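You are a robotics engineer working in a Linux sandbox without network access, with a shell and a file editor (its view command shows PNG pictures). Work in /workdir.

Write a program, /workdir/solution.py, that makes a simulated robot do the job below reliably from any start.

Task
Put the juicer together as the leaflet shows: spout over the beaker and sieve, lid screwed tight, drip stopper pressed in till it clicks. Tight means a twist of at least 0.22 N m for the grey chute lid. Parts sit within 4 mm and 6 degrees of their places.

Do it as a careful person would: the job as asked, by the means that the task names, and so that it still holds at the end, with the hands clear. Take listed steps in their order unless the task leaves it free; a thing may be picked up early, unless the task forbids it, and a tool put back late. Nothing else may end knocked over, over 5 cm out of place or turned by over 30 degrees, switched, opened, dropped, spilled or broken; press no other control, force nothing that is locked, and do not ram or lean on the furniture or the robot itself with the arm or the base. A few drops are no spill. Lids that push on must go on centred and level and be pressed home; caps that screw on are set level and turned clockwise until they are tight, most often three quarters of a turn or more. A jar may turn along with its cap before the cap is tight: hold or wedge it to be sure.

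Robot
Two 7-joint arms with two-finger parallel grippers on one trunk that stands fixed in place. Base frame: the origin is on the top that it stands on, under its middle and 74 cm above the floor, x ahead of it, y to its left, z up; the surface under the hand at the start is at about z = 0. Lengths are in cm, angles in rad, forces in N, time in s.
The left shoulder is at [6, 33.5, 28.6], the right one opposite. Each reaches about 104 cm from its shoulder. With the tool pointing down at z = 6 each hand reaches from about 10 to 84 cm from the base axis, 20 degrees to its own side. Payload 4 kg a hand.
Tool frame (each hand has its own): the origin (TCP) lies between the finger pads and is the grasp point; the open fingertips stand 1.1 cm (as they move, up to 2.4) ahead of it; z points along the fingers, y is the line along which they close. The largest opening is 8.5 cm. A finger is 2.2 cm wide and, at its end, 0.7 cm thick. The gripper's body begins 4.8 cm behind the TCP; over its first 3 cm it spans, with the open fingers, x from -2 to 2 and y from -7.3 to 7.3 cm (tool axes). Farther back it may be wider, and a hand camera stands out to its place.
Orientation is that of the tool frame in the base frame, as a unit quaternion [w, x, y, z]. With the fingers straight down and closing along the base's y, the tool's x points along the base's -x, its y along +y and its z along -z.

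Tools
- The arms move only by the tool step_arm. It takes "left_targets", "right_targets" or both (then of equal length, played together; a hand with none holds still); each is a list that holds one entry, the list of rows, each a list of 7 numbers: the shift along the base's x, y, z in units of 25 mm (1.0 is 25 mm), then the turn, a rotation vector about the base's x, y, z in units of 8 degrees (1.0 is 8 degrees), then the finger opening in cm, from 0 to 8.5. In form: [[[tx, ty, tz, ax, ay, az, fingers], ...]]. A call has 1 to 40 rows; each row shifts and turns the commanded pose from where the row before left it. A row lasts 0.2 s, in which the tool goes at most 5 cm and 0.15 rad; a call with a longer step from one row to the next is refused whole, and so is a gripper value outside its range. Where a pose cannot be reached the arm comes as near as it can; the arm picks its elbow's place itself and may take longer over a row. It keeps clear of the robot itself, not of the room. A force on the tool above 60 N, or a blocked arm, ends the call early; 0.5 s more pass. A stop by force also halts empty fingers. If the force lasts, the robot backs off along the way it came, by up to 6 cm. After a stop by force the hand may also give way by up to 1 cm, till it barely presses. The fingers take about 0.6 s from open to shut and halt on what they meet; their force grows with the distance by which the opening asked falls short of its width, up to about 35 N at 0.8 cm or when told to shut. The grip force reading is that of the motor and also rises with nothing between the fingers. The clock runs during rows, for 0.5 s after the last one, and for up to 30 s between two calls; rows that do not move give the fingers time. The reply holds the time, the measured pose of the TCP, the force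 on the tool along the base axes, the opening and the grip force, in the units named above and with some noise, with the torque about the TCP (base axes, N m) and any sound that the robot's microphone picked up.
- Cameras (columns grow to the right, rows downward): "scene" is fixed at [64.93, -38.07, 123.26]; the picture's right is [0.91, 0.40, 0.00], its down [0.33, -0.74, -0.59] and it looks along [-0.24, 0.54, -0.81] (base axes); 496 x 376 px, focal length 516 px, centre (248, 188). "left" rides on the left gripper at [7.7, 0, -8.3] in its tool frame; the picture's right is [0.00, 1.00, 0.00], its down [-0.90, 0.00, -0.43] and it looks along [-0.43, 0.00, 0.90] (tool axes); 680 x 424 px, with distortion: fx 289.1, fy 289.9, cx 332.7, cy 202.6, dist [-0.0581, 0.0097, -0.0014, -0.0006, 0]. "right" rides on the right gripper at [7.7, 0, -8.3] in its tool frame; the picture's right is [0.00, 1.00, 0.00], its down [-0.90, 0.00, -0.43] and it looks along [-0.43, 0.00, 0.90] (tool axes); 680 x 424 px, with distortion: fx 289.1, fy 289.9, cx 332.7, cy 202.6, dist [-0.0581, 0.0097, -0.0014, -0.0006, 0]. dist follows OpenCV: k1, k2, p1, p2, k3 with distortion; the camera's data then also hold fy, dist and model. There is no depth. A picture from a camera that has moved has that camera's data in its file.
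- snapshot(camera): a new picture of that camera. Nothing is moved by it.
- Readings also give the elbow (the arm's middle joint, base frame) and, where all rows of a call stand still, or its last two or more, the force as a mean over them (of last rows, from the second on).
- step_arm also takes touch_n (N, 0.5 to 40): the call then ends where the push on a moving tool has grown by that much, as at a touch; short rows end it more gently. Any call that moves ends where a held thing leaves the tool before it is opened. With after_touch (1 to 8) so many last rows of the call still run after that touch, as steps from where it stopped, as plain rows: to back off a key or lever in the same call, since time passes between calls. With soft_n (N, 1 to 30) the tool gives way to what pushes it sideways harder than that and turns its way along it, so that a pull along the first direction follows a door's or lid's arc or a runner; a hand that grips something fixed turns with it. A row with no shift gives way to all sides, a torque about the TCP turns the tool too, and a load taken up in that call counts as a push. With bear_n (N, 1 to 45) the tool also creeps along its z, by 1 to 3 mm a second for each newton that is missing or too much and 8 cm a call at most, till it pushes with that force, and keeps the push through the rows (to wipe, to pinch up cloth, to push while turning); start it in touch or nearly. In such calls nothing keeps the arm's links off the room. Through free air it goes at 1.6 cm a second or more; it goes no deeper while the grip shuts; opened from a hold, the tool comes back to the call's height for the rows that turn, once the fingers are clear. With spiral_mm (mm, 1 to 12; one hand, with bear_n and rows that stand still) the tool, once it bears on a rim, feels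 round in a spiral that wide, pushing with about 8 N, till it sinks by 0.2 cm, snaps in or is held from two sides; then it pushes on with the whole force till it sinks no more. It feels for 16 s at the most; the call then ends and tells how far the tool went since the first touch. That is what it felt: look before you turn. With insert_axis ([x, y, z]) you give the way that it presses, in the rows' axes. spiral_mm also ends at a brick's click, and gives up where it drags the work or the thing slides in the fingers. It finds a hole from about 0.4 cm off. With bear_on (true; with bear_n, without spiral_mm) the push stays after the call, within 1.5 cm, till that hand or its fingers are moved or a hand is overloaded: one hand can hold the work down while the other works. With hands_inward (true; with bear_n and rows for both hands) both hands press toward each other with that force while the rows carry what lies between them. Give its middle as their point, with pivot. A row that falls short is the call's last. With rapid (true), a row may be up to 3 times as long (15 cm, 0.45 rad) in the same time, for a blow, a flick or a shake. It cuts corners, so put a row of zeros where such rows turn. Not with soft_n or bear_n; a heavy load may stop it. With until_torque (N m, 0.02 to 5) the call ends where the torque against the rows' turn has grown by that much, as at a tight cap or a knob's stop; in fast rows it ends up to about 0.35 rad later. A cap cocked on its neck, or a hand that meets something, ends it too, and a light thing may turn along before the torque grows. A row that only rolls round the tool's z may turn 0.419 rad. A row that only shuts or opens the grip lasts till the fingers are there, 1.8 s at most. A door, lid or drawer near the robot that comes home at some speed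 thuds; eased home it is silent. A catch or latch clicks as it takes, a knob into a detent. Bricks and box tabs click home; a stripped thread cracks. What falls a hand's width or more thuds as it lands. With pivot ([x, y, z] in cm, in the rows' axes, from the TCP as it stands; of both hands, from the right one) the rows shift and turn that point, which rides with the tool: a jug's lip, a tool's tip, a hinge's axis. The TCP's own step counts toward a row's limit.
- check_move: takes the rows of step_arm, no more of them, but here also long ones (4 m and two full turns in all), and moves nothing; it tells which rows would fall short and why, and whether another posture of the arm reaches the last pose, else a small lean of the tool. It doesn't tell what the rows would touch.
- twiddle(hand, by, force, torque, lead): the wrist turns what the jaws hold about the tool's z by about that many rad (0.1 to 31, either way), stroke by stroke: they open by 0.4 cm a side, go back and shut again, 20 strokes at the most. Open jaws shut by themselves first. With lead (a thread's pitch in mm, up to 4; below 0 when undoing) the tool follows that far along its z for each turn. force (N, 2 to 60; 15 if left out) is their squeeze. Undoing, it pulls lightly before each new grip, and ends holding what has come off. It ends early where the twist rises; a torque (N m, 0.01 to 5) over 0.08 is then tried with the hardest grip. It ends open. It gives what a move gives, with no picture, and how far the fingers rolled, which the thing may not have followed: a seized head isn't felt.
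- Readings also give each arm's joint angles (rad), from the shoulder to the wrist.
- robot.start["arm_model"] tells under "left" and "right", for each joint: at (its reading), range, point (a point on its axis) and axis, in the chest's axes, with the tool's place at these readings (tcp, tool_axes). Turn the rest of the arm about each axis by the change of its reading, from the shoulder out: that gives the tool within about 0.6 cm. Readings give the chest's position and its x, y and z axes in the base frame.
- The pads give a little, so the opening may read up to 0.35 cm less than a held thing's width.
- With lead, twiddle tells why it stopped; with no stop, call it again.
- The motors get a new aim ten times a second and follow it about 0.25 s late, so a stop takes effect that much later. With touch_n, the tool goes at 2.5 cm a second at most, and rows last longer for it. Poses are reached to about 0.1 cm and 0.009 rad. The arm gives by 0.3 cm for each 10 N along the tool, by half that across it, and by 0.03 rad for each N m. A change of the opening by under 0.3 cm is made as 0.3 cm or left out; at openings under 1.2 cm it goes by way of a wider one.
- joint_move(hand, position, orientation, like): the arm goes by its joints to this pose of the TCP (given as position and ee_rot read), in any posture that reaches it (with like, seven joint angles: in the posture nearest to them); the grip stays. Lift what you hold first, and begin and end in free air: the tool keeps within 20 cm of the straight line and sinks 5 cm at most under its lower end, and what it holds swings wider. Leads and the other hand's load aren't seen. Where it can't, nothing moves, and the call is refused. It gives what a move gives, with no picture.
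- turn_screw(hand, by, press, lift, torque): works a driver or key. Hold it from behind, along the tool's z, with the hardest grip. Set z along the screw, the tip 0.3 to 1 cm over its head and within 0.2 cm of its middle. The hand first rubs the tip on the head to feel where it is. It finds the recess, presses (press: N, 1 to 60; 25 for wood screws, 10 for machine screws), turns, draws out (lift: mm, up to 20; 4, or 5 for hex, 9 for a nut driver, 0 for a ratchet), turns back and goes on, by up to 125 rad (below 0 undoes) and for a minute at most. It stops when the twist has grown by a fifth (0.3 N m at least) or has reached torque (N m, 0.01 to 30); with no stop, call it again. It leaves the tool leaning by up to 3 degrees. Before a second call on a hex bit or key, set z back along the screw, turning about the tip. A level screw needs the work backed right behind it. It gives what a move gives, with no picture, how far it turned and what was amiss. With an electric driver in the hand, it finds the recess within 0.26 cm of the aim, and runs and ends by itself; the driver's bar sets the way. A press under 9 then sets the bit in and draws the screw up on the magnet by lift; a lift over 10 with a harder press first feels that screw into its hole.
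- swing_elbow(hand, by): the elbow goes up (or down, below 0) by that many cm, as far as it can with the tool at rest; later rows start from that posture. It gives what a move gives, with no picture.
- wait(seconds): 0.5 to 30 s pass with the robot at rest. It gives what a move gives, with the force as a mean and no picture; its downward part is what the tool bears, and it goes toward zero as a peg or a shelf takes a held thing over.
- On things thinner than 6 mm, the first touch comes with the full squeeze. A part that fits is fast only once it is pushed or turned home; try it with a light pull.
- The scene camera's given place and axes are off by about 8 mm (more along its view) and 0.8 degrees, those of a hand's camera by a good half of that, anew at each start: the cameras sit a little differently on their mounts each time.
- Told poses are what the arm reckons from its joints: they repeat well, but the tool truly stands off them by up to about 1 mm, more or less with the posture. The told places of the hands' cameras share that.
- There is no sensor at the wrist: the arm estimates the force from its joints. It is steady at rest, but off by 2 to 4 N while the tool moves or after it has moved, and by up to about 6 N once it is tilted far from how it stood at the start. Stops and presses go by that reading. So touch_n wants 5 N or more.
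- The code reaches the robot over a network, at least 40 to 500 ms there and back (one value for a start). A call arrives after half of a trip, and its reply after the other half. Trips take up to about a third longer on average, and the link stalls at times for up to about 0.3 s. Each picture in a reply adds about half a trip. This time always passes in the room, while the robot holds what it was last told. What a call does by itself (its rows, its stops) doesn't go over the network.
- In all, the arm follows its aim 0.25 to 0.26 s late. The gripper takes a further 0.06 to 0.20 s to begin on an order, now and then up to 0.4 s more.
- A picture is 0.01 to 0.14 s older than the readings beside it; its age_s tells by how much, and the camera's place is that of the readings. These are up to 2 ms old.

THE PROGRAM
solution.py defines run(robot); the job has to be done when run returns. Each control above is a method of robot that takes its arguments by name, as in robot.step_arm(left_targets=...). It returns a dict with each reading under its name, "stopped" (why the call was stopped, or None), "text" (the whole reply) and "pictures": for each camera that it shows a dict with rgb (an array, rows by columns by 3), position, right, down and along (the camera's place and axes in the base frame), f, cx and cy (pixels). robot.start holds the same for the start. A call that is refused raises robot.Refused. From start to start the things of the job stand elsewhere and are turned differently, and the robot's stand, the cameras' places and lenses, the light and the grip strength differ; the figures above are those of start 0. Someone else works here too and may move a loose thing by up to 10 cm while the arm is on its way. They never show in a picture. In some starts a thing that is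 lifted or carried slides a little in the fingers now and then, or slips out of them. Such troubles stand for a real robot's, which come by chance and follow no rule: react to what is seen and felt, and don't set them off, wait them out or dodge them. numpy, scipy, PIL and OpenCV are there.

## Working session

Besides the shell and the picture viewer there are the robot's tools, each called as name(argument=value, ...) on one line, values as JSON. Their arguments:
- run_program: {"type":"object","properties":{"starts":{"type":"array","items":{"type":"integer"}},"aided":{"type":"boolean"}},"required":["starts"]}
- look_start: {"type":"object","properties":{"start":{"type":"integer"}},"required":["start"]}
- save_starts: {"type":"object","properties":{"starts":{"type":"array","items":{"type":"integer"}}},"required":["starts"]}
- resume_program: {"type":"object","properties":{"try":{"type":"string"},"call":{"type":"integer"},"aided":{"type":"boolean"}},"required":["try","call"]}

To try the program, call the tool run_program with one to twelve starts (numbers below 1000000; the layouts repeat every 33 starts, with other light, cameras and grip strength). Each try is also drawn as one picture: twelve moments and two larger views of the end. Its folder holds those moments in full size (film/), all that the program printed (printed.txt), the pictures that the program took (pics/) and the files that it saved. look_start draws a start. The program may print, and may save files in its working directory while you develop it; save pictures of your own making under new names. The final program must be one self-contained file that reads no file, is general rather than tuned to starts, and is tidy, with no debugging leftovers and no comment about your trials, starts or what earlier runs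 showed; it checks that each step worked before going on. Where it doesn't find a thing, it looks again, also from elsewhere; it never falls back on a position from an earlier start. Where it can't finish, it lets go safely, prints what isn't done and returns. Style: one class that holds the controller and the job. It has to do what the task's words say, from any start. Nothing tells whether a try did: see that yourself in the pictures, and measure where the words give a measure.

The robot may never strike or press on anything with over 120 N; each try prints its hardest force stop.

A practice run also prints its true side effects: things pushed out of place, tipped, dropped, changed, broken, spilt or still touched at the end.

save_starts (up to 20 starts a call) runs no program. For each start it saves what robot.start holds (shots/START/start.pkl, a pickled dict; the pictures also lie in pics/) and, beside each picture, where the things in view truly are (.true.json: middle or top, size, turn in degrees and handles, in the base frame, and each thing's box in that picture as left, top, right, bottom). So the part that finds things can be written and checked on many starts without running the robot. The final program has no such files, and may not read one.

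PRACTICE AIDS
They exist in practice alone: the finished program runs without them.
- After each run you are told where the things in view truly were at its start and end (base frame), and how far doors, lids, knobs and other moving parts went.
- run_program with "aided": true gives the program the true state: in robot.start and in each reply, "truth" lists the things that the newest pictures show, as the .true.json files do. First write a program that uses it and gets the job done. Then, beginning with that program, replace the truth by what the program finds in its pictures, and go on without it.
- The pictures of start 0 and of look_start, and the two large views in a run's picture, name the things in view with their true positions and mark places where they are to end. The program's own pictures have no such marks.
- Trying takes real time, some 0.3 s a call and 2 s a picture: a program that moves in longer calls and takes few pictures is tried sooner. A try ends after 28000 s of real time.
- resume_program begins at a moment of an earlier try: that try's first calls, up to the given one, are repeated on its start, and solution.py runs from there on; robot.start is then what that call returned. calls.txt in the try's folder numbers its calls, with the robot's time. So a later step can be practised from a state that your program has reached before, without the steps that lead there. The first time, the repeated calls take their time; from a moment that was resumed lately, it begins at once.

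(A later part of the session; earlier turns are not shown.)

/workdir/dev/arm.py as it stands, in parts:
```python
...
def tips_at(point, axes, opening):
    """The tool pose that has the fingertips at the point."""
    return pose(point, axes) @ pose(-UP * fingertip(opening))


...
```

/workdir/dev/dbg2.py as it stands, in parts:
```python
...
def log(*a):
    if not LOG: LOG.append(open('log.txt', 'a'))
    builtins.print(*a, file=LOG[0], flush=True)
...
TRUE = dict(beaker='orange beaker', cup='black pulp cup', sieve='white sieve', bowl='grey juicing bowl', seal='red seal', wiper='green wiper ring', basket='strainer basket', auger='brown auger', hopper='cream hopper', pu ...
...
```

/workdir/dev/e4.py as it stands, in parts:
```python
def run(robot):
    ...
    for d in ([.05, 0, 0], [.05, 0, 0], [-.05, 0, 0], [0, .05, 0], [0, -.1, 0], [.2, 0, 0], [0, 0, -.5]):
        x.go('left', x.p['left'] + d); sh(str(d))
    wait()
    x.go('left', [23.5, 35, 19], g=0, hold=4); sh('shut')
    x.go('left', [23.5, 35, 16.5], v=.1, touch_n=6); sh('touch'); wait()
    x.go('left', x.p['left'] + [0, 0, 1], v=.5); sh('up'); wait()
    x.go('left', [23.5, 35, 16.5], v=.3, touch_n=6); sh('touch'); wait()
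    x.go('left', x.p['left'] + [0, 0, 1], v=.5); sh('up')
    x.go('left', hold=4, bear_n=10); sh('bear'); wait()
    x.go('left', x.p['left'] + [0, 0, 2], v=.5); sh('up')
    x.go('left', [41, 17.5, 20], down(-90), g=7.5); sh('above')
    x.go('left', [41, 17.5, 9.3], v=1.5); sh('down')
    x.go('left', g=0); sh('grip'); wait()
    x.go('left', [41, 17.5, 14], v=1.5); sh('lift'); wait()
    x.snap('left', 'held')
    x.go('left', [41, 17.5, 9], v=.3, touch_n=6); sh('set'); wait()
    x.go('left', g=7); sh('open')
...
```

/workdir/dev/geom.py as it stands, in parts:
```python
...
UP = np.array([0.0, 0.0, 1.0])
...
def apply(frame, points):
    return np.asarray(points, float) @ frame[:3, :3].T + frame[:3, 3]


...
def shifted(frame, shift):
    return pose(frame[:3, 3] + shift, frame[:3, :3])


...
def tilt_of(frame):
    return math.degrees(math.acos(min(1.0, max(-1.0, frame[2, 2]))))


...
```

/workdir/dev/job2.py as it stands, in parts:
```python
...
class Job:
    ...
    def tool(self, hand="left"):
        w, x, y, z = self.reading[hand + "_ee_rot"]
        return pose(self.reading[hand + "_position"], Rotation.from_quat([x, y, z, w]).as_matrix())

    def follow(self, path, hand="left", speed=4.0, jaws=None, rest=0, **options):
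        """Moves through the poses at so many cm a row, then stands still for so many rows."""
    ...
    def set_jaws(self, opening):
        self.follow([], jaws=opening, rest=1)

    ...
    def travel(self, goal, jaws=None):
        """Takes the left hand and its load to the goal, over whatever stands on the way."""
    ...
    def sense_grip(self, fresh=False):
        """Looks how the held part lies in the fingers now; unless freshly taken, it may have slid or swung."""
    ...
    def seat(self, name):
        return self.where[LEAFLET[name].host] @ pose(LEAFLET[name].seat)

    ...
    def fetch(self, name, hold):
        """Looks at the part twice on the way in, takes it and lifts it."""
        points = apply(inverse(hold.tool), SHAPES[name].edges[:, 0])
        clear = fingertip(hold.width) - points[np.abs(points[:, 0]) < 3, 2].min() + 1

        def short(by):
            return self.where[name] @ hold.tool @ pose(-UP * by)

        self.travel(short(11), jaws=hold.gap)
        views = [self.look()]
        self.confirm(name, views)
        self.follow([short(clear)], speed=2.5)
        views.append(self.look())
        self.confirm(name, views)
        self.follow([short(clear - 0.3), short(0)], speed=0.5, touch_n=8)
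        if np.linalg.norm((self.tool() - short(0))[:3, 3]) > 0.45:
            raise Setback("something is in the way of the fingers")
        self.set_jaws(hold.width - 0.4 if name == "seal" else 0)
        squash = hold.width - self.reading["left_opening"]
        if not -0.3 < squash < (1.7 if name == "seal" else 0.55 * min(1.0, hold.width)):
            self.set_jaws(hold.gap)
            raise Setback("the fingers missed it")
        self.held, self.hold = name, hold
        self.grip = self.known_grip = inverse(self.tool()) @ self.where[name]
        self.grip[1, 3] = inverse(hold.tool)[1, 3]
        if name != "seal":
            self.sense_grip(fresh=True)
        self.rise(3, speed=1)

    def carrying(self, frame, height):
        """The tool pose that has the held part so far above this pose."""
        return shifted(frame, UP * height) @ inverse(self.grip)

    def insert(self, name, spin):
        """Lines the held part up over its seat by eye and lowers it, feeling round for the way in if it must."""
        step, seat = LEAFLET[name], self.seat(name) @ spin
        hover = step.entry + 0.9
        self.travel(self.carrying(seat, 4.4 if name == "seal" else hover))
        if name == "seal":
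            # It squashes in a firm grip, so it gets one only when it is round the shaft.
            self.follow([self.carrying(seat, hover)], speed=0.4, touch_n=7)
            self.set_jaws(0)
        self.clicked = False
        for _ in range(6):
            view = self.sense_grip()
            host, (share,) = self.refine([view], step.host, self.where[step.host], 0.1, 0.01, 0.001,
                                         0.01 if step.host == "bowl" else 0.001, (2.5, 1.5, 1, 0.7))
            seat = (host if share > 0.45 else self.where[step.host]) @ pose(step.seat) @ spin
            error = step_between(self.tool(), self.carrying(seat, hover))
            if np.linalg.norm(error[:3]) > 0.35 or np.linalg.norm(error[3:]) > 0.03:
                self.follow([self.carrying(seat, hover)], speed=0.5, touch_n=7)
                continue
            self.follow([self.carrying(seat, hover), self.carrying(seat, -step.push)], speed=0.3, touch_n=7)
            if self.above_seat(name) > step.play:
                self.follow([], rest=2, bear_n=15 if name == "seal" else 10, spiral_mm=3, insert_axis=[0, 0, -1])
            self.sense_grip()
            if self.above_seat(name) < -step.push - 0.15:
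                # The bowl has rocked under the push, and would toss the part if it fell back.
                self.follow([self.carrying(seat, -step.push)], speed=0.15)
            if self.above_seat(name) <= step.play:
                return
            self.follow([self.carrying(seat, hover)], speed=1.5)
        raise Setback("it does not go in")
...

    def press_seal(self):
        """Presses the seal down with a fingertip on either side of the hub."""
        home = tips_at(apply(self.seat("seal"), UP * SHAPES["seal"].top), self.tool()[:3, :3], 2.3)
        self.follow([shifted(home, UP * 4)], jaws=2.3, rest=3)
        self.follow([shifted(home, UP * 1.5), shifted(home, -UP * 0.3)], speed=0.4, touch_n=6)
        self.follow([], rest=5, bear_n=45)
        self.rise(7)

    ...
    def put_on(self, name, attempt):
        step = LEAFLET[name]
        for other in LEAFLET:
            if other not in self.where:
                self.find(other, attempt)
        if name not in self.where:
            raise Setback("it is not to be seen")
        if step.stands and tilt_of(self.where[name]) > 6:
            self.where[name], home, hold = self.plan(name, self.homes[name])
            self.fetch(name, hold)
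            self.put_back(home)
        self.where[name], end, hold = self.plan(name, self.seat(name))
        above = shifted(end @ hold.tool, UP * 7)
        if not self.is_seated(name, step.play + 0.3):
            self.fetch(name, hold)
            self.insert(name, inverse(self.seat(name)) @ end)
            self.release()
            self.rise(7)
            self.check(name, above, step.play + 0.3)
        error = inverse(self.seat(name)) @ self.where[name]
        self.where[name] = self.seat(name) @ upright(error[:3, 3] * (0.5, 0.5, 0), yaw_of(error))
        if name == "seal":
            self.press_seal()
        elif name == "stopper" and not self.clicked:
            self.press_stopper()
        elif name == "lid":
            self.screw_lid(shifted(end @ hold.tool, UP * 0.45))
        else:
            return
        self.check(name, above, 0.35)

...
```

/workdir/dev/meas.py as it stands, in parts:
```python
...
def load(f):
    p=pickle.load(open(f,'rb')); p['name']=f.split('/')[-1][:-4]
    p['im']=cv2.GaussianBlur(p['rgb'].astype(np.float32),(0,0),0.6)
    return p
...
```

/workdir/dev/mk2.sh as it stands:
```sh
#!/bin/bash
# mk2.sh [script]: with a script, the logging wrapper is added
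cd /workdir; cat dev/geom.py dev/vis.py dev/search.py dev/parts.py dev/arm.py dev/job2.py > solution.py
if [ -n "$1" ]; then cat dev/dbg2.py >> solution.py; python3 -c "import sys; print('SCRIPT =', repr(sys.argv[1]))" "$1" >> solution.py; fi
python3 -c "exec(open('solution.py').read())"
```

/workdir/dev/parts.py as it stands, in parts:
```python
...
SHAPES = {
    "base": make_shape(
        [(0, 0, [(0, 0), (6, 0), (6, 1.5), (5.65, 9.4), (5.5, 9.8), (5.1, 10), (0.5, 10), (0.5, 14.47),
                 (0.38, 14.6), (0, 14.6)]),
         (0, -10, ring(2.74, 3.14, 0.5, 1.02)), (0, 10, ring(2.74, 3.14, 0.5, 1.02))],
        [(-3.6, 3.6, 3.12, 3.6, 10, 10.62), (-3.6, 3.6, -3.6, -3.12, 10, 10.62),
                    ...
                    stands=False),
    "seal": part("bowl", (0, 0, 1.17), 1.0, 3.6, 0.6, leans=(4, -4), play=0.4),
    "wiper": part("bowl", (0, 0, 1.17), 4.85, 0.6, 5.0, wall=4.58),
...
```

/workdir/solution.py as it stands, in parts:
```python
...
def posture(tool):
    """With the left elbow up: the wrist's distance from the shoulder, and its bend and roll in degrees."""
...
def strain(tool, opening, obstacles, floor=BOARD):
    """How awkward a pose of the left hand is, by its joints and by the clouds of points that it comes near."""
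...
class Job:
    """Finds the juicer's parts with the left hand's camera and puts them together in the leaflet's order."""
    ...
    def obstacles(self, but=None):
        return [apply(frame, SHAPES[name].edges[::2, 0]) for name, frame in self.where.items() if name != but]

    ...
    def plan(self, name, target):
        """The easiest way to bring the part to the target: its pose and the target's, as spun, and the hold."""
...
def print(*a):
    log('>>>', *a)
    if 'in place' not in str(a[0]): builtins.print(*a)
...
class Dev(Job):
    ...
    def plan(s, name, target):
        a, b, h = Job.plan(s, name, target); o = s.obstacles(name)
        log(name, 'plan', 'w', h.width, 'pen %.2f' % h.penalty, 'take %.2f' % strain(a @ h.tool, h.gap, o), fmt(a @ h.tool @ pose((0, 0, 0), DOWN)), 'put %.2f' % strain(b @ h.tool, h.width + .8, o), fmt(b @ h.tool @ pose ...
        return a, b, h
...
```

```bash
cd /workdir; awk '/gate: in place/{f=1} f' runs/026_start133/log.txt | grep -v "\] snap " | sed 's/stopped in row \([0-9]*\) (\(left\|right\) hand): the force on the tool changed by as much as was asked[^[]*/TOUCH /; s/ j -\?[0-9].* el -\?[0-9]*//' | cut -c1-250 | head -190
```

```text
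>>> gate: in place
stopper plan w 1.7 pen 0.00 take 0.06 [40.97 39.45  4.75] tilt 0 yaw -135 put 2.06 [23.48 26.44 16.99] tilt 0 yaw 135
  [105] 247s l  [41.06, 39.35, 15.7] yaw -134.8 tilt 0.1 F [-0.5, 1.1, 0.7] g 3.28 0.0  
   fit stopper moved [-0.03  0.05  0.03] [40.94 39.5   1.22] tilt 0 yaw -135 [0.95]
  [107] 249s l  [40.81, 39.55, 7.01] yaw -134.8 tilt 0.1 F [-1.1, -0.5, 2.6] g 3.28 0.0  
   fit stopper moved [0.01 0.01 0.06] [40.95 39.5   1.29] tilt 0 yaw -135 [0.94 0.82]
  [109] 252s l {'touch_n': 8} [41.01, 39.49, 4.86] yaw -135.3 tilt 0.4 F [0.2, -1.0, 1.5] g 3.28 0.1  
  [110] 253s l  [41.02, 39.5, 4.89] yaw -135.3 tilt 0.3 F [0.2, -1.1, 1.6] g 1.6 37.9  
   grip stopper [ 0.01 -0.03  0.01] [ 0.  -0.3  0. ]  above -12.16 true [0. 0. 0.] tilt 0 err [-0.04  0.    0.08]
  [112] 255s l  [41.0, 39.48, 7.91] yaw -135.3 tilt 0.3 F [-1.2, 1.5, -1.7] g 1.6 38.0  
  [113] 257s l  [38.66, 36.03, 14.39] yaw -150.5 tilt 0.5 F [-1.3, 0.2, -0.7] g 1.6 37.3  
   DROP stopper [38.59 36.06 10.78] tilt 0 yaw -150
  [114] 258s l  [37.84, 35.15, 16.55] yaw -150.5 tilt 0.0 F [-0.2, 0.1, -0.6] g 2.68 0.0 ['heard: thud'] 
>>> stopper: dropped on purpose
  [115] 260s l  [37.83, 35.17, 16.53] yaw -150.0 tilt 0.1 F [-0.3, 0.6, -0.8] g 3.48 0.1  
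  [116] 261s l  [37.76, 35.16, 24.61] yaw -150.0 tilt 0.1 F [-1.6, -1.8, -0.1] g 3.48 0.0  
  [117] 266s l  [35.8, 39.86, 19.64] yaw -67.2 tilt 0.1 F [-1.5, -0.6, 1.7] g 8.48 0.0  
  [119] 270s l  [42.67, 37.19, 19.65] yaw -156.9 tilt 0.3 F [-0.7, 0.0, 0.7] g 8.48 0.1  
  [121] 275s l  [39.77, 30.4, 19.7] yaw 112.8 tilt 0.1 F [-0.3, -0.5, -0.8] g 8.48 0.1  
   guesses stopper 2s 0.66 [36.6 36.8  1.8] t69 | 0.63 [36.2 37.3  1.6] t64 | 0.62 [36.4 37.1  1.3] t0 | 0.18 [40.9 45.3  1.8] t91 TRUE@122 [36.8, 36.7, 1.8] yaw 39.0 tilt 92 z [0.5, 3.0]
  [123] 279s l  [42.72, 28.56, 19.57] yaw 110.0 tilt 0.3 F [-0.6, -0.2, 0.1] g 8.48 0.0  
  [125] 284s l  [45.88, 35.23, 19.8] yaw -160.2 tilt 0.2 F [-0.1, -0.6, 1.2] g 8.48 0.1  
  [127] 288s l  [39.2, 38.31, 19.71] yaw -70.0 tilt 0.1 F [0.9, -1.4, 0.2] g 8.48 0.0  
   guesses seal 1s 0.89 [40.9 33.5  1.6] t0 | 0.68 [40.9 33.5  1.6] t180 | 0.41 [41.  33.4  2.2] t94 | 0.23 [41.2 32.2  2.6] t87 TRUE@128 [41.0, 33.5, 1.6] yaw 90.0 tilt 0 z [0.9, 2.2]
  [129] check_move every row is in reach
stopper plan w 1.7 pen 1.87 take 1.55 [36.63 36.84  3.96] tilt 1 yaw 126 put 2.65 [23.48 24.46 15.42] tilt 70 yaw 90
  [130] 299s l  [36.68, 36.72, 14.87] yaw 125.7 tilt 0.7 F [-0.5, 0.0, 0.8] g 3.31 0.0  
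   fit stopper moved [ 0.01  0.17 -0.17] [37.31 36.08  1.23] tilt 68 yaw 41 [0.83]
  [132] 302s l  [36.65, 36.81, 6.29] yaw 131.2 tilt 1.8 F [-1.1, 0.1, 1.4] g 3.31 0.0  
   fit stopper moved [-0.02  0.04 -0.15] [37.29 36.12  1.08] tilt 70 yaw 41 [0.83 0.71]
  [134] 305s l {'touch_n': 8} [36.47, 36.98, 3.63] yaw 131.0 tilt 0.7 F [-0.5, 0.2, 0.9] g 3.31 0.0  
  [135] 306s l  [36.48, 36.98, 3.65] yaw 131.1 tilt 0.7 F [-0.4, 0.2, 0.9] g 1.6 37.4  
   grip stopper [ 0.11 -0.02 -0.  ] [ 0.   0.1 -0.1]  above -12.35 true [0. 0. 0.] tilt 92 err [-0.07  0.08 -0.2 ]
  [137] 308s l  [36.55, 37.02, 6.67] yaw 131.1 tilt 0.7 F [0.3, -0.7, -0.8] g 1.6 38.0  
  [138] 313s l  [23.43, 24.42, 17.31] yaw 90.0 tilt 70.3 F [-0.8, -2.3, 1.8] g 1.64 38.0  
   grip stopper [-0.1  -0.02  0.02] [-0.  -0.   0.2]  above 1.87 true [ 0.09  0.06 -0.03] tilt 22 err [0.07 0.33 0.2 ]
   fit bowl moved [-0.02 -0.07 -0.01] [23.44 34.97 10.95] tilt 0 yaw 0 [0.68]
  [140] 317s l {'touch_n': 7} [23.43, 24.4, 15.93] yaw 90.2 tilt 69.8 F [-0.3, -1.4, 0.8] g 1.68 38.3  TOUCH 
  [141] 335s l {'bear_n': 10, 'spiral_mm': 3, 'insert_axis': [0, 0, -1]} [23.59, 24.89, 15.31] yaw 91.9 tilt 69.7 F [2.1, -4.8, 7.2] g 1.68 38.1 ['the left tool went since the first touch: [0.16, 0.5, -0.39]'] 
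   grip stopper [-0.1   0.07  0.  ] [ 0.   0.1 -0.1]  above -0.15 true [ 0.09  0.08 -0.09] tilt 23 err [-0.    0.37  0.18]
  [143] 338s l  [23.44, 24.84, 15.33] yaw 89.3 tilt 70.5 F [2.7, 6.0, 4.4] g 1.68 38.0  
  [144] 340s l  [23.43, 24.83, 15.32] yaw 89.3 tilt 70.8 F [2.5, -1.1, 1.5] g 2.52 0.0  
  [145] 341s l  [23.5, 24.52, 22.22] yaw 89.4 tilt 69.8 F [1.6, -1.6, 0.6] g 2.52 0.1  
   fit stopper moved [ 0.11 -0.15 -0.12] [23.52 26.69 13.31] tilt 1 yaw -0 [0.44]
   fit stopper moved [ 0.04 -0.29 -0.21] [23.45 26.55 13.12] tilt 11 yaw -0 [0.5]
>>> stopper: it does not sit right
  [147] 343s l  [23.49, 24.52, 22.18] yaw 89.3 tilt 70.0 F [1.6, -1.8, 0.7] g 3.31 0.1  
  [148] 345s l  [23.46, 24.46, 30.24] yaw 89.3 tilt 69.7 F [0.5, -2.9, 0.6] g 3.31 0.1  
  [149] 352s l  [23.61, 31.75, 32.25] yaw -91.6 tilt 0.4 F [-0.4, -0.1, 0.2] g 8.52 0.0  
  [151] 356s l  [28.77, 26.21, 32.26] yaw 177.6 tilt 0.2 F [-0.1, -0.2, -1.0] g 8.52 0.2  
  [153] 360s l  [23.22, 21.27, 32.18] yaw 88.1 tilt 0.2 F [0.3, 2.1, -0.3] g 8.52 0.0  
   guesses stopper 3s 0.42 [24.3 23.1  1.8] t63 | 0.41 [23.3 22.9  2. ] t63 | 0.39 [24.3 23.4  2. ] t63 | 0.34 [22.6 23.   1.8] t63 TRUE@154 [23.7, 27.9, 14.5] yaw -32.0 tilt 111 z [12.9, 16.0]
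   guesses stopper 1s 0.73 [23.7 28.4 13.8] t5 | 0.60 [23.6 28.6 14.1] t34 | 0.56 [23.6 27.1 16.2] t18 | 0.49 [23.5 27.2 15.9] t13 TRUE@154 [23.7, 27.9, 14.5] yaw -32.0 tilt 111 z [12.9, 16.0]
  [155] check_move every row is in reach
stopper plan w 1.7 pen 0.57 take 0.21 [23.3  25.98 18.81] tilt 28 yaw 76 put 0.60 [23.64 26.15 17.51] tilt 10 yaw 120
   RESULT stopper False [0.17 1.06 1.6 ] tilt 18 yaw 76 TRUE@155 [23.7, 27.9, 14.5] yaw -32.0 tilt 111 z [12.9, 16.0]
  [156] 373s l  [22.18, 20.94, 28.59] yaw 76.0 tilt 27.5 F [-0.2, -0.3, 2.2] g 3.28 0.1  
   fit stopper moved [-0.81 -0.96  0.09] [22.83 26.53 15.12] tilt 17 yaw 76 [0.53]
  [158] 376s l  [22.4, 24.32, 20.62] yaw 76.0 tilt 27.1 F [-0.3, -0.6, 1.7] g 3.28 0.1  
   fit stopper moved [ 0.24 -0.32 -0.04] [23.07 26.21 15.08] tilt 16 yaw 76 [0.67 0.36]
>>> stopper: it is no longer where it was
  [160] 378s l  [22.39, 24.31, 20.61] yaw 75.9 tilt 26.7 F [0.3, -0.2, 0.9] g 4.08 0.1  
  [161] 379s l  [22.44, 24.29, 28.63] yaw 76.0 tilt 26.5 F [-0.7, 1.0, -0.1] g 4.08 0.1  
  [162] 382s l  [23.3, 21.21, 32.18] yaw 87.7 tilt 0.5 F [-0.1, 0.8, 1.4] g 8.52 0.0  
  [164] 386s l  [28.7, 26.29, 32.16] yaw 178.2 tilt 0.4 F [0.5, -0.5, 0.6] g 8.52 0.0  
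  [166] 391s l  [23.56, 31.65, 32.29] yaw -91.9 tilt 0.4 F [0.6, -0.6, -0.5] g 8.52 0.1  
   guesses stopper 3s 0.30 [23.4 23.1  1.8] t63 | 0.20 [23.1 23.   1.8] t63 | 0.16 [23.6 22.9  1.8] t63 | 0.00 [23.4 32.8  1.8] t63 TRUE@167 [23.7, 27.9, 14.5] yaw -32.0 tilt 111 z [12.9, 16.0]
   guesses stopper 1s 0.57 [23.7 28.4 14.4] t28 | 0.57 [23.6 28.1 14.1] t35 | 0.54 [23.7 27.9 14.6] t33 | 0.53 [23.6 27.1 15.8] t6 TRUE@167 [23.7, 27.9, 14.5] yaw -32.0 tilt 111 z [12.9, 16.0]
  [168] check_move every row is in reach
stopper plan w 1.7 pen 0.57 take 0.87 [23.66 26.77 16.78] tilt 38 yaw 91 put 0.60 [23.64 26.15 17.51] tilt 10 yaw 120
   RESULT stopper False [ 0.29  2.53 -0.1 ] tilt 28 yaw 90 TRUE@168 [23.7, 27.9, 14.5] yaw -32.0 tilt 111 z [12.9, 16.0]
  [169] 406s l  [23.49, 20.0, 25.48] yaw 90.8 tilt 38.1 F [-1.4, 0.9, 1.3] g 3.31 0.0  
   fit stopper moved [-0.01 -0.14 -0.33] [23.76 28.83 13.  ] tilt 30 yaw 91 [0.88]
  [171] 408s l  [23.58, 25.3, 17.7] yaw 90.7 tilt 40.2 F [1.0, -0.5, 2.0] g 3.31 0.0  
   fit stopper moved [-0.05  0.42 -0.18] [23.71 29.25 12.82] tilt 33 yaw 94 [0.91 0.8 ]
  [173] 411s l {'touch_n': 8} [23.78, 26.79, 16.13] yaw 93.7 tilt 42.7 F [1.3, -2.0, 0.7] g 3.31 0.0  
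  [174] 412s l  [23.78, 26.75, 16.15] yaw 93.7 tilt 42.6 F [1.0, -1.7, 0.6] g 1.68 37.6  
   grip stopper [-0.11 -0.02 -0.04] [ 0.1 -0.1 -0.1]  above -0.51 true [0. 0. 0.] tilt 112 err [ 0.01  0.77 -0.57]
  [176] 415s l  [23.77, 26.75, 19.18] yaw 93.7 tilt 42.6 F [-0.1, 0.4, -1.2] g 1.68 38.2  
  [177] 417s l  [23.65, 26.08, 19.36] yaw 119.9 tilt 9.8 F [0.0, 0.5, 2.5] g 1.68 37.8  
   grip stopper [-0.01 -0.    0.01] [-0.1 -0.   0. ]  above 1.81 true [ 0.04 -0.01  0.04] tilt 144 err [-0.15  0.35 -0.85]
   fit bowl moved [0.06 0.02 0.  ] [23.51 35.05 10.97] tilt 0 yaw 1 [0.66]
  [179] 420s l {'touch_n': 7} [23.87, 26.03, 17.54] yaw 120.8 tilt 9.9 F [0.9, -1.2, 3.8] g 1.68 37.7  
   grip stopper [-0.03 -0.   -0.02] [-0. -0.  0.]  above 0.03 true [-0.01 -0.02  0.03] tilt 144 err [-0.16  0.31 -0.84]
  [181] 423s l  [23.86, 26.04, 17.44] yaw 120.8 tilt 9.9 F [0.2, -1.3, 2.5] g 2.56 0.1  
  [182] 425s l  [23.87, 26.08, 24.51] yaw 121.0 tilt 9.7 F [-1.1, 0.0, 0.3] g 2.56 0.0  
   fit stopper moved [ 0.22 -0.37  0.03] [23.86 26.04 13.47] tilt 1 yaw 121 [0.78]
   fit stopper moved [-0.13  0.04  0.62] [23.52 26.46 14.08] tilt 20 yaw 121 [0.84]
   RESULT stopper False [ 0.38 -0.4   0.03] tilt 1 yaw 121 TRUE@183 [23.9, 26.0, 15.5] yaw -23.0 tilt 140 z [13.9, 17.2]
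>>> stopper: it does not sit right
  [184] 427s l  [23.87, 26.08, 24.46] yaw 120.8 tilt 9.9 F [-1.3, -0.1, -0.1] g 3.35 0.1  
  [185] 428s l  [23.82, 26.07, 32.57] yaw 121.0 tilt 9.7 F [0.4, -0.6, -1.1] g 3.35 0.1  
  [186] 432s l  [23.39, 21.24, 32.12] yaw 88.1 tilt 0.3 F [-0.6, -0.1, 0.9] g 8.48 0.2  
  [188] 436s l  [28.74, 26.29, 32.25] yaw 178.2 tilt 0.4 F [-0.5, -2.2, 0.5] g 8.48 0.1  
  [190] 441s l  [23.59, 31.59, 32.26] yaw -92.1 tilt 0.2 F [1.2, -2.6, -0.6] g 8.48 0.1  
   guesses stopper 3s 0.44 [24.7 23.4  1.9] t63 | 0.29 [25.3 24.   2. ] t63 | 0.25 [24.8 23.4  1.9] t63 | 0.00 [24.5 32.8  1.8] t63 TRUE@191 [23.9, 26.0, 15.5] yaw -23.0 tilt 140 z [13.9, 17.2]
   guesses stopper 1s 0.68 [23.6 26.4 14.9] t35 | 0.60 [23.6 26.  14.8] t19 | 0.60 [23.9 26.4 14.6] t26 | 0.52 [23.7 25.8 15.3] t1 TRUE@191 [23.9, 26.0, 15.5] yaw -23.0 tilt 140 z [13.9, 17.2]
  [192] check_move every row is in reach
stopper plan w 1.7 pen 0.55 take 0.27 [24.24 24.91 17.29] tilt 35 yaw 117 put 0.62 [23.48 26.44 17.54] tilt 0 yaw 120
   RESULT stopper False [-0.11  0.64  0.48] tilt 35 yaw 117 TRUE@192 [23.9, 26.0, 15.5] yaw -23.0 tilt 140 z [13.9, 17.2]
  [193] 455s l  [26.54, 19.12, 26.35] yaw 116.7 tilt 34.7 F [-0.2, 0.3, 1.3] g 3.31 0.0  
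   fit stopper moved [0.01 0.12 0.  ] [23.37 27.2  13.92] tilt 35 yaw 117 [0.9]
  [195] 457s l  [24.69, 24.18, 18.75] yaw 117.5 tilt 34.8 F [0.6, -1.1, 2.4] g 3.31 0.0  
   fit stopper moved [ 0.09 -0.2   0.23] [23.46 27.   14.15] tilt 37 yaw 117 [0.89 0.88]
  [197] 460s l {'touch_n': 8} [24.41, 24.67, 17.42] yaw 117.6 tilt 37.0 F [-0.3, -0.3, 2.4] g 3.31 0.1  
  [198] 461s l  [24.41, 24.69, 17.41] yaw 117.5 tilt 36.8 F [-0.3, -0.2, 2.4] g 1.64 37.6  
   grip stopper [ 0.   -0.01  0.06] [ 0.  -0.1  0. ]  above 0.67 true [0. 0. 0.] tilt 140 err [-0.17  0.37 -0.44]
  [200] 463s l  [24.41, 24.63, 20.49] yaw 117.5 tilt 37.0 F [0.7, -0.1, 0.5] g 1.64 38.1  
  [201] 466s l  [23.47, 26.51, 19.31] yaw 120.4 tilt 0.5 F [0.3, 0.4, 0.5] g 1.64 37.6  
   grip stopper [-0.04  0.14 -0.  ] [ 0.  -0.1 -0. ]  above 1.71 true [-0.02  0.01 -0.06] tilt 177 err [-0.16  0.   -0.65]
   fit bowl moved [0.02 0.02 0.  ] [23.48 35.06 10.96] tilt 0 yaw 1 [0.67]
  [203] 470s l {'touch_n': 7} [23.78, 26.32, 17.6] yaw 120.8 tilt 0.5 F [-0.9, -1.9, 3.0] g 1.64 37.7  
   grip stopper [-0.02 -0.07 -0.01] [-0.1  0.1  0. ]  above 0.02 true [-0.01  0.02 -0.07] tilt 177 err [ 0.04  0.1  -0.65]
  [205] 472s l  [23.7, 26.42, 17.61] yaw 120.9 tilt 0.4 F [-0.1, -0.8, 1.3] g 2.48 0.0  
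  [206] 474s l  [23.72, 26.41, 24.52] yaw 120.9 tilt 0.3 F [-0.1, 0.2, -0.6] g 2.48 0.0  
   fit stopper moved [-0.11 -0.19 -0.17] [23.73 26.2  13.26] tilt 2 yaw 121 [0.68]
   fit stopper moved [-0.17  0.2   0.25] [23.67 26.59 13.7 ] tilt 1 yaw 121 [0.87]
   RESULT stopper True [0.2  0.15 0.27] tilt 1 yaw 120 TRUE@207 [23.7, 26.6, 15.5] yaw -29.0 tilt 180 z [14.3, 16.7]
  [208] 477s l  [25.19, 39.87, 21.03] yaw 160.1 tilt 0.3 F [-0.6, -0.3, 1.2] g 1.6 0.0  
  [209] 480s l {'touch_n': 8} [25.27, 39.87, 18.06] yaw 160.4 tilt 0.2 F [-0.1, -1.1, 1.5] g 1.6 0.1  
  [210] 481s l  [25.27, 39.86, 18.09] yaw 160.3 tilt 0.3 F [0.2, -1.6, 1.6] g 0.52 36.8  
  [211] 483s l {'bear_n': 18, 'bear_on': True} [25.28, 39.95, 18.06] yaw 160.3 tilt 0.1 F [-2.9, 0.2, 17.5] g 0.52 35.9  
  [212] 487s r  [23.34, 26.43, 21.19] yaw 70.0 tilt 0.5 F [0.1, -1.3, 0.9] g 0.0 30.1  
  [213] 490s r {'touch_n': 6} [23.52, 26.46, 19.18] yaw 70.2 tilt 0.2 F [0.7, -0.8, 2.8] g 0.0 28.0  TOUCH 
  [214] 492s r {'bear_n': 20} [23.65, 26.64, 19.06] yaw 70.0 tilt 1.1 F [0.9, -2.7, 19.9] g 0.0 28.4  
  [215] 494s r {'bear_n': 33} [23.68, 26.94, 18.98] yaw 70.0 tilt 2.2 F [2.5, -0.5, 32.3] g 0.0 27.7  
  [216] 496s r {'bear_n': 45} [23.42, 26.46, 16.56] yaw 70.0 tilt 0.9 F [1.1, -0.6, 4.2] g 0.0 28.0 ['stops so far: 1, the hardest at 62 N'] stopped in row 6 (right hand): the force on the tool passed its limit at 62 N (the readings are from after th
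  [217] 500s r  [23.46, 26.4, 16.45] yaw 70.2 tilt 1.2 F [-0.2, -8.2, 21.8] g 0.0 27.5 ['stops so far: 1, the hardest at 62 N'] 
  [218] 504s r  [35.01, -25.05, 33.54] yaw -0.1 tilt 0.5 F [0.7, 0.9, -0.3] g 0.0 30.2 ['stops so far: 1, the hardest at 62 N'] 
  [219] 506s l  [25.28, 39.73, 18.08] yaw 160.0 tilt 0.6 F [0.0, -0.4, -1.4] g 1.6 0.0 ['stops so far: 1, the hardest at 62 N'] 
  [220] 507s l  [25.2, 39.69, 22.06] yaw 160.0 tilt 0.6 F [1.1, 0.3, 0.5] g 1.6 0.0 ['stops so far: 1, the hardest at 62 N'] 
>>> stopper: it does not click
  [221] 508s l  [25.22, 39.7, 22.06] yaw 160.0 tilt 0.6 F [0.7, 0.7, 0.6] g 2.41 0.1 ['stops so far: 1, the hardest at 62 N'] 
  [222] 510s l  [25.24, 39.63, 30.1] yaw 160.1 tilt 0.6 F [0.9, -0.7, 0.2] g 2.41 0.1 ['stops so far: 1, the hardest at 62 N'] 
  [223] 513s l  [23.27, 21.25, 32.17] yaw 87.7 tilt 0.2 F [0.3, 0.7, 0.6] g 8.52 0.0 ['stops so far: 1, the hardest at 62 N'] 
  [225] 518s l  [28.74, 26.27, 32.12] yaw 177.9 tilt 0.2 F [-0.4, -1.1, 0.9] g 8.52 0.1 ['stops so far: 1, the hardest at 62 N'] 
  [227] 522s l  [23.63, 31.62, 32.22] yaw -91.6 tilt 0.1 F [1.1, -1.0, -0.1] g 8.52 0.1 ['stops so far: 1, the hardest at 62 N'] 
   guesses stopper 3s 0.71 [34.2 26.7  1.3] t0 | 0.70 [33.9 26.9  1.7] t66 | 0.61 [34.4 26.6  1.5] t64 | 0.13 [24.4 23.2  1.8] t63 TRUE@228 [33.9, 26.9, 1.8] yaw 61.0 tilt 92 z [0.5, 3.0]
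   guesses stopper 1s 0.59 [23.3 26.3 13.9] t27 | 0.56 [23.5 26.3 14.2] t26 | 0.39 [23.5 26.8 15.4] t28 | 0.31 [24.5 26.2 15.1] t24 TRUE@228 [33.9, 26.9, 1.8] yaw 61.0 tilt 92 z [0.5, 3.0]
stopper plan w 1.7 pen 0.00 take 0.33 [34.19 26.68  3.62] tilt 0 yaw 135 put 2.06 [23.48 26.44 16.99] tilt 0 yaw 135
  [229] 533s l  [34.18, 26.68, 14.61] yaw 134.7 tilt 0.3 F [0.5, 0.5, 0.9] g 3.28 0.1 ['stops so far: 1, the hardest at 62 N'] 
   fit stopper moved [-0.02 -0.    0.08] [34.17 26.68  0.15] tilt 0 yaw 135 [0.66]
  [231] 535s l  [34.15, 26.7, 6.01] yaw 134.8 tilt 0.1 F [0.1, 1.3, 1.7] g 3.28 0.0 ['stops so far: 1, the hardest at 62 N'] 
   fit stopper moved [ 0.03 -0.04  0.19] [34.2  26.63  0.34] tilt 0 yaw 135 [0.65 0.47]
  [233] 538s l {'touch_n': 8} [34.27, 26.63, 3.91] yaw 135.2 tilt 0.1 F [1.5, 0.2, 1.6] g 3.28 0.1 ['stops so far: 1, the hardest at 62 N'] 
  [234] 539s l  [34.28, 26.64, 3.95] yaw 135.3 tilt 0.3 F [1.7, -0.1, 1.8] g 1.6 37.4 ['stops so far: 1, the hardest at 62 N'] 
   grip stopper [-0.04 -0.01  0.04] [ 0.  -0.1  0. ]  above -13.14 true [0. 0. 0.] tilt 92 err [ 0.33 -0.28 -0.2 ]
  [236] 542s l  [34.26, 26.64, 6.93] yaw 135.2 tilt 0.3 F [0.2, -0.7, -2.1] g 1.6 37.9 ['stops so far: 1, the hardest at 62 N'] 
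  [237] 544s l  [23.47, 26.38, 18.84] yaw 135.3 tilt 0.2 F [-1.3, -0.2, 1.5] g 1.6 37.4 ['stops so far: 1, the hardest at 62 N'] 
   grip stopper [ 0.   -0.09  0.02] [ 0.  -0.2  0. ]  above 1.73 true [ 0.1  -0.06 -0.11] tilt 91 err [ 0.29 -0.18 -0.34]
   fit bowl moved [0.03 0.01 0.  ] [23.49 35.05 10.97] tilt 0 yaw 0 [0.64]
  [239] 548s l {'touch_n': 7} [23.58, 26.24, 17.23] yaw 135.3 tilt 0.3 F [-0.1, -1.2, 3.9] g 1.68 37.6 ['stops so far: 1, the hardest at 62 N'] 
  [240] 562s l {'bear_n': 10, 'spiral_mm': 3, 'insert_axis': [0, 0, -1]} [23.46, 24.99, 16.52] yaw 136.2 tilt 0.3 F [3.6, 0.4, 5.2] g 1.68 37.7 ['the left tool went since the first touch: [-0.12, -1.21, -0.5]', 'stops so far: 1, the hardest at 62 N']
   grip stopper [-0.02  0.05  0.01] [ 0.1 -0.1 -0. ]  above -0.58 true [ 0.05  0.02 -0.03] tilt 91 err [ 0.25 -0.24 -0.24]
  [242] 566s l  [23.3, 26.49, 16.88] yaw 135.7 tilt 0.3 F [-1.1, -0.4, 0.2] g 1.68 37.4 ['stops so far: 1, the hardest at 62 N'] 
  [243] 567s l  [23.31, 26.48, 16.88] yaw 135.6 tilt 0.3 F [-0.9, -0.3, -0.2] g 2.56 0.0 ['heard: thud', 'stops so far: 1, the hardest at 62 N'] 
  [244] 569s l  [23.29, 26.47, 23.9] yaw 135.6 tilt 0.1 F [0.1, 1.6, -1.1] g 2.56 0.1 ['stops so far: 1, the hardest at 62 N'] 
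   fit stopper moved [ 0.19 -0.03 -0.18] [23.36 26.52 13.25] tilt 1 yaw 135 [0.53]
   fit stopper moved [ 0.08  0.13 -1.  ] [23.24 26.67 12.21] tilt 8 yaw 135 [0.96]
>>> stopper: it does not sit right
  [246] 571s l  [23.29, 26.48, 23.87] yaw 135.6 tilt 0.3 F [-0.1, 1.7, -1.0] g 3.35 0.1 ['stops so far: 1, the hardest at 62 N'] 
  [247] 572s l  [23.29, 26.52, 31.87] yaw 135.6 tilt 0.1 F [1.3, 1.2, 0.2] g 3.35 0.1 ['stops so far: 1, the hardest at 62 N'] 
  [248] 575s l  [23.33, 21.25, 32.17] yaw 88.1 tilt 0.5 F [0.5, -0.1, -2.1] g 8.52 0.2 ['stops so far: 1, the hardest at 62 N'] 
  [250] 580s l  [28.68, 26.27, 32.22] yaw 177.9 tilt 0.2 F [-0.1, 0.0, 0.7] g 8.52 0.0 ['stops so far: 1, the hardest at 62 N'] 
  [252] 584s l  [23.68, 31.58, 32.18] yaw -92.3 tilt 0.4 F [0.3, -0.2, 0.0] g 8.52 0.0 ['stops so far: 1, the hardest at 62 N'] 
   guesses stopper 3s 0.70 [11.4 32.8  1. ] t65 | 0.62 [11.4 33.1  1. ] t61 | 0.57 [11.8 32.9  1.5] t63 | 0.00 [23.8 32.8  1.8] t63 TRUE@253 [11.5, 32.7, 0.8] yaw 179.0 tilt 91 z [-0.2, 1.8]
   guesses stopper 1s 0.64 [23.4 26.4 13.8] t22 | 0.61 [23.3 26.4 14. ] t27 | 0.44 [23.4 26.7 14.8] t28 | 0.34 [24.4 26.3 15.3] t25 TRUE@253 [11.5, 32.7, 0.8] yaw 179.0 tilt 91 z [-0.2, 1.8]
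>>> stopper: the hand cannot get at it
  [254] 591s l  [23.69, 31.57, 32.19] yaw -92.3 tilt 0.3 F [0.4, -0.2, 0.0] g 8.52 0.1 ['stops so far: 1, the hardest at 62 N'] 
  [255] 592s l  [23.64, 31.61, 36.01] yaw -92.3 tilt 0.4 F [0.2, -1.4, -0.2] g 8.52 0.1 ['stops so far: 1, the hardest at 62 N'] 
  [256] 593s l  [23.63, 31.6, 36.03] yaw -92.3 tilt 0.3 F [0.4, -1.3, 0.4] g 8.52 0.1 ['stops so far: 1, the hardest at 62 N'] 
  [257] 595s l  [23.63, 31.6, 36.04] yaw -92.3 tilt 0.3 F [0.4, -1.3, 0.4] g 8.52 0.1 ['stops so far: 1, the hardest at 62 N'] 
>>> Not done: stopper, seal, wiper, basket, auger, lid, hopper, pusher
END 
  cup TRUE@257 [23.5, 44.8, 5.7] yaw 90.0 tilt 0 z [1.5, 9.9] 
  beaker TRUE@257 [23.5, 25.1, 5.7] yaw 45.0 tilt 0 z [1.5, 9.9] 
  sieve TRUE@257 [23.5, 25.1, 9.6] yaw -14.0 tilt 0 z [8.1, 11.0] 
  bowl TRUE@257 [23.5, 35.2, 13.9] yaw 90.0 tilt 0 z [10.9, 16.9] 
  gate TRUE@257 [23.5, 43.3, 14.3] yaw 90.0 tilt 0 z [12.5, 16.1] 
  stopper TRUE@257 [11.5, 32.7, 0.8] yaw 179.0 tilt 91 z [-0.2, 1.8] 
  seal TRUE@257 [41.0, 33.5, 1.6] yaw 90.0 tilt 0 z [0.9, 2.2] 
  wiper TRUE@257 [33.0, 70.5, 3.9] yaw 90.0 tilt 0 z [0.9, 6.9] 
  basket TRUE@257 [32.5, 0.5, 4.4] yaw 90.0 tilt 0 z [0.9, 7.9] 
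  auger TRUE@257 [32.5, 10.5, 3.8] yaw 90.0 tilt 0 z [0.9, 6.7] 
  lid TRUE@257 [20.7, 57.8, 4.9] yaw 90.0 tilt 0 z [0.9, 8.9] 
  hopper TRUE@257 [33.9, 58.3, 3.0] yaw 90.0 tilt 0 z [0.9, 5.1] 
  pusher TRUE@257 [21.5, 69.5, 5.3] yaw 90.0 tilt 0 z [0.9, 9.7]
```

```bash
cd /workdir; python3 - <<'E'
p='dev/job2.py'; s=open(p).read()
def rep(a,b):
    global s
    assert s.count(a)==1,(a,s.count(a)); s=s.replace(a,b)
rep('''        if name != "seal":
            self.sense_grip(fresh=True)
''','''        self.sense_grip(fresh=True)
''')
rep('''            self.follow([self.carrying(seat, hover)], speed=0.4, touch_n=7)
            self.set_jaws(0)
''','''            self.sense_grip()
            self.follow([self.carrying(seat, 4.2), self.carrying(seat, hover)], speed=0.4, touch_n=7)
            self.set_jaws(0)
''')
rep('''bear_n=15 if name == "seal" else 10''','''bear_n=10''')
rep('''    def press_seal(self):
        """Presses the seal down with a fingertip on either side of the hub."""
        home = tips_at(apply(self.seat("seal"), UP * SHAPES["seal"].top), self.tool()[:3, :3], 2.3)
        self.follow([shifted(home, UP * 4)], jaws=2.3, rest=3)
        self.follow([shifted(home, UP * 1.5), shifted(home, -UP * 0.3)], speed=0.4, touch_n=6)
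        self.follow([], rest=5, bear_n=45)
''','''    def press_seal(self, axes):
        """Presses the seal down with a fingertip on either side of the hub."""
        home = tips_at(apply(self.seat("seal"), UP * SHAPES["seal"].top), axes, 2.3)
        self.travel(shifted(home, UP * 6), jaws=2.3)
        self.follow([shifted(home, UP * 2), shifted(home, -UP * 0.3)], speed=0.4, touch_n=6)
        for force in (15, 45):
            self.follow([], rest=5, bear_n=force)
''')
rep('''            self.press_seal()
''','''            self.press_seal(above[:3, :3])
''')
rep('''        if step.stands and tilt_of(self.where[name]) > 6:
''','''        if name == "seal" and np.linalg.norm((self.where[name] - self.seat(name))[:2, 3]) < 1:
            # Round the shaft it only needs pressing; pulled off the hub, it would take the bowl along.
            self.where[name] = self.seat(name)
        if step.stands and tilt_of(self.where[name]) > 6:
''')
open(p,'w').write(s)
p='dev/parts.py'; s=open(p).read()
rep('''1.0, 3.6, 0.6, leans=(4, -4), play=0.4)''','''1.0, 3.6, 0.28, leans=(4, -4), play=0.65)''')
open(p,'w').write(s)
E
cat >> dev/dbg2.py <<'E'
E
dev/mk2.sh "
restore(job,'026_start131/v131.pkl')
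job.jaws['left']=job.reading['left_opening']
job.succeeds('seal',job.put_on,'seal',0)
"; grep -n "stopper: in place" -B3 -A4 runs/026_start131/log.txt | cut -c1-150
```

```text
216-   fit stopper moved [ 0.01 -0.01 -0.14] [23.65 26.42 13.23] tilt 0 yaw 135 [0.77]
217-   fit stopper moved [ 0.42 -0.42 -0.23] [24.06 26.02 13.14] tilt 21 yaw 135 [0.75]
218-   RESULT stopper True [ 0.02  0.03 -0.14] tilt 0 yaw 134 TRUE@129 [23.7, 26.4, 14.6] yaw -4.0 tilt 0 z [13.4, 15.8]
219:>>> stopper: in place
220-seal plan w 3.6 pen 0.00 take 0.00 [41.15 33.47  3.85] tilt 4 yaw -165 put 11.77 [23.66 35.01 14.98] tilt 4 yaw -165
221-  [130] 284s l  [42.04, 33.69, 14.81] yaw -164.9 tilt 4.1 F [0.5, -1.6, 0.9] g 5.21 0.0 j -0.4 0.4 -0.4 2.0 0.2 0.9 -0.4 el 6  
222-  [131] snap left
223-   fit seal moved [-0.    0.04 -0.03] [41.06 33.49  0.87] tilt 0 yaw -165 [0.87]
```

resume_program(try="026_start131", call=131, aided=true)

```text
start 131: the program ran to its end; ended at 323 s after 25 calls; force stops 0; side effects: none; picture: runs/029_start131/film.png
truly, at the start (base frame, cm): orange beaker middle [41.0, 17.5, 5.1], turned 90.0 degrees; black pulp cup middle [41.7, 51.7, 5.1], turned 90.0 degrees; white sieve middle [41.0, 26.5, 2.4], turned 90.0 degrees; grey juicing bowl middle [20.0, 6.6, 3.9], turned 90.0 degrees; red seal middle [41.0, 33.5, 1.6], turned 90.0 degrees; green wiper ring middle [33.0, 70.5, 3.9], turned 90.0 degrees; strainer basket middle [32.5, 0.5, 4.4], turned 90.0 degrees; brown auger middle [32.5, 10.5, 3.8], turned 90.0 degrees; cream hopper middle [33.9, 58.3, 3.0], turned 90.0 degrees; black pusher middle [21.5, 69.5, 5.3], turned 90.0 degrees; yellow pulp gate middle [41.0, 45.3, 2.7], turned 90.0 degrees; grey chute lid middle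 [20.7, 57.8, 4.9], turned 90.0 degrees; orange drip stopper middle [41.0, 39.5, 2.4], turned 90.0 degrees; juicer base middle [23.5, 35.0, 8.2], turned 90.0 degrees; juicer board middle [29.5, 35.0, 1.1], turned 90.0 degrees
truly, at the end (base frame, cm): orange beaker middle [23.6, 25.1, 5.7], turned 45.0 degrees; black pulp cup middle [23.4, 44.9, 5.7], turned 105.0 degrees; white sieve middle [23.6, 25.2, 9.6], turned -15.0 degrees; grey juicing bowl middle [23.6, 35.1, 13.9], turned 91.0 degrees; red seal middle [23.6, 35.0, 12.8], turned 61.0 degrees; green wiper ring middle [33.0, 70.5, 3.9], turned 90.0 degrees; strainer basket middle [32.5, 0.5, 4.4], turned 90.0 degrees; brown auger middle [32.5, 10.5, 3.8], turned 90.0 degrees; cream hopper middle [33.9, 58.3, 3.0], turned 90.0 degrees; black pusher middle [21.5, 69.5, 5.3], turned 90.0 degrees; yellow pulp gate middle [23.4, 43.2, 14.3], turned 91.0 degrees; grey chute lid middle [20.7, 57.8, 4.9], turned 90.0 degrees; orange drip stopper middle [23.7, 26.4, 14.6], turned -4.0 degrees; juicer base middle [23.5, 35.0, 8.2], turned 90.0 degrees; juicer board middle [29.5, 35.0, 1.1], turned 90.0 degrees; juicer leaflet middle [-2.0, 63.5, 13.3], turned 82.0 degrees
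```

```bash
cd /workdir; cat > dev/log3.sh <<'E'
#!/bin/bash
grep -v "\] snap \|^  [a-z]* *TRUE\|^  [a-z]* $" /workdir/runs/$1/log.txt | sed 's/stopped in row \([0-9]*\) (\(left\|right\) hand): the force on the tool changed by as much as was asked[^[]*/TOUCH /; s/ j -\?[0-9].* el -\?[0-9]*//; s/; the commanded pose is now the measured one//; s/, .insert_axis.: \[0, 0, -1\]//' | cut -c1-${2:-230}
E
chmod +x dev/log3.sh; dev/log3.sh $(ls runs | tail -1)
```

```text
seal plan w 3.6 pen 0.00 take 0.03 [41.15 33.47  3.53] tilt 4 yaw -165 put 30.32 [23.67 34.97 14.66] tilt 4 yaw 165
  [1] 286s l  [41.88, 33.69, 14.54] yaw -165.1 tilt 3.8 F [0.7, -1.4, 1.0] g 5.21 0.1  
   fit seal moved [-0.01  0.03 -0.02] [41.05 33.48  0.88] tilt 0 yaw -165 [0.88]
  [3] 288s l  [41.3, 33.54, 5.55] yaw -165.1 tilt 3.9 F [0.6, -0.9, 0.6] g 5.21 0.1  
   fit seal moved [-0.01 -0.01  0.01] [41.04 33.47  0.91] tilt 0 yaw -165 [0.86 0.83]
  [5] 291s l {'touch_n': 8} [41.06, 33.46, 3.49] yaw -165.1 tilt 4.1 F [0.7, -1.6, 1.1] g 5.21 0.1  
  [6] 292s l  [41.08, 33.47, 3.53] yaw -165.1 tilt 4.1 F [1.3, -1.8, 2.1] g 3.28 2.5  
   grip seal [-0.04  0.06  0.07] [ 0.  0. -0.]  above -11.23 true [0. 0. 0.] tilt 0 err [ 0.01 -0.01 -0.11]
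  [8] 294s l  [41.08, 33.45, 6.53] yaw -165.1 tilt 4.1 F [0.5, -2.4, -0.2] g 3.28 2.9  
  [9] 297s l  [23.64, 35.01, 19.11] yaw 165.2 tilt 4.3 F [0.9, -1.4, 0.7] g 3.28 2.2  
   grip seal [ 0.01 -0.    0.46] [-0.1 -0.7  0. ] SLID above 3.89 true [ 0.1  -0.03  0.47] tilt 0 err [-0.09 -0.02 -0.08] MOVED
  [11] 301s l {'touch_n': 7} [23.7, 35.05, 17.1] yaw 165.3 tilt 3.3 F [0.8, -1.2, 0.8] g 3.44 8.7  
  [12] 302s l  [23.72, 35.04, 17.13] yaw 165.2 tilt 3.3 F [0.9, -1.3, 0.6] g 3.49 40.2  
   grip seal [ 0.03 -0.02 -0.07] [ 0.  -0.5 -0. ]  above 1.98 true [0.09 0.01 0.49] tilt 1 err [-0.02  0.03  0.  ] MOVED
   fit bowl moved [ 0.04 -0.04  0.01] [23.62 34.95 10.91] tilt 0 yaw 1 [0.5]
  [14] 305s l {'touch_n': 7} [23.6, 35.01, 15.69] yaw 165.7 tilt 2.8 F [0.8, -1.4, -0.6] g 3.49 40.4  TOUCH 
   grip seal [ 0.06 -0.01 -0.04] [-0.   0.1 -0. ]  above 0.51 true [ 0.08 -0.04  0.46] tilt 1 err [ 0.01 -0.04 -0.07] MOVED
  [16] 308s l  [23.64, 35.02, 15.81] yaw 166.0 tilt 2.9 F [1.1, -1.8, 0.8] g 4.41 0.1  
  [17] 309s l  [23.61, 34.98, 22.75] yaw 166.1 tilt 2.8 F [0.8, -2.9, 0.4] g 4.41 0.1  
   fit seal moved [-0.08 -0.    0.26] [23.54 34.96 12.34] tilt 0 yaw 166 [0.92]
   fit seal moved [-0.05 -0.01 -0.17] [23.56 34.95 12.42] tilt 0 yaw 166 [0.92]
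   RESULT seal True [-0.05 -0.03  0.26] tilt 0 yaw 166 TRUE@18 [23.6, 35.0, 13.3] yaw 61.0 tilt 1 z [12.6, 14.0]
  [19] 312s l  [23.8, 35.0, 21.76] yaw 165.1 tilt 4.1 F [0.6, -1.3, 0.4] g 2.29 0.1  
  [20] 316s l {'touch_n': 6} [23.78, 34.91, 16.25] yaw 165.2 tilt 3.9 F [0.6, -1.5, 0.3] g 2.29 0.0  TOUCH 
  [21] 318s l {'bear_n': 15} [23.68, 34.91, 15.86] yaw 165.2 tilt 3.8 F [-1.2, -1.7, 14.3] g 2.29 0.2  
  [22] 319s l {'bear_n': 45} [23.63, 34.9, 15.81] yaw 165.2 tilt 3.5 F [-7.6, -1.0, 46.3] g 2.39 5.1  
  [23] 320s l  [23.65, 34.89, 18.09] yaw 165.2 tilt 3.7 F [1.4, -2.5, 0.9] g 2.29 0.0  stopped in row 3 (left hand): the held thing left the tool
  [24] 322s l  [23.58, 34.94, 22.82] yaw 165.3 tilt 3.9 F [0.9, -1.0, 0.2] g 2.29 0.1  
   fit seal moved [-0.05 -0.02 -0.12] [23.51 34.96 11.95] tilt 1 yaw 166 [0.93]
   fit seal moved [-0.09 -0.01 -0.18] [23.47 34.97 11.89] tilt 3 yaw 166 [0.94]
   RESULT seal True [-0.07 -0.03 -0.12] tilt 1 yaw 166 TRUE@25 [23.6, 35.0, 12.8] yaw 61.0 tilt 0 z [12.1, 13.4]
END 
```

```bash
cd /workdir; cat > /tmp/t2.py <<'E'
import pickle,sys,glob
exec(open('/workdir/solution.py').read())
class R: start={}
for run in sorted(glob.glob('/workdir/runs/02[0346]_start*')):
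    for f in sorted(glob.glob(run+'/v*.pkl')):
        st=pickle.load(open(f,'rb'))['state']
        if 'undone' in st and 'stopper' not in st['undone'] and 'seal' in st['where']: break
    else: continue
    j=Job(R); vars(j).update(st); j.held=None; j.where['seal']=j.homes['seal']
    a,b,h=j.plan('seal',j.seat('seal')); t=b@h.tool; o=j.obstacles('seal')
    print(run[-12:], j.where['base'][:3,3].round(2), round(strain(t,4.4,o),1), round(strain(t,4.4,[]),1), np.round(posture(t),1))
E
python3 /tmp/t2.py
```

```text
024_start125 [23.43 34.97  0.9 ] 30.4 0.7 [ 26.   40.7 197.1]
024_start128 [23.51 35.07  0.96] 30.3 0.6 [ 26.1  40.9 196.8]
026_start131 [23.53 34.97  0.9 ] 30.3 0.6 [ 26.1  40.8 196.4]
026_start132 [23.45 34.95  1.  ] 30.4 0.7 [ 26.   41.  196.6]
026_start134 [23.46 35.06  0.92] 30.4 0.7 [ 26.   40.8 196.8]
```

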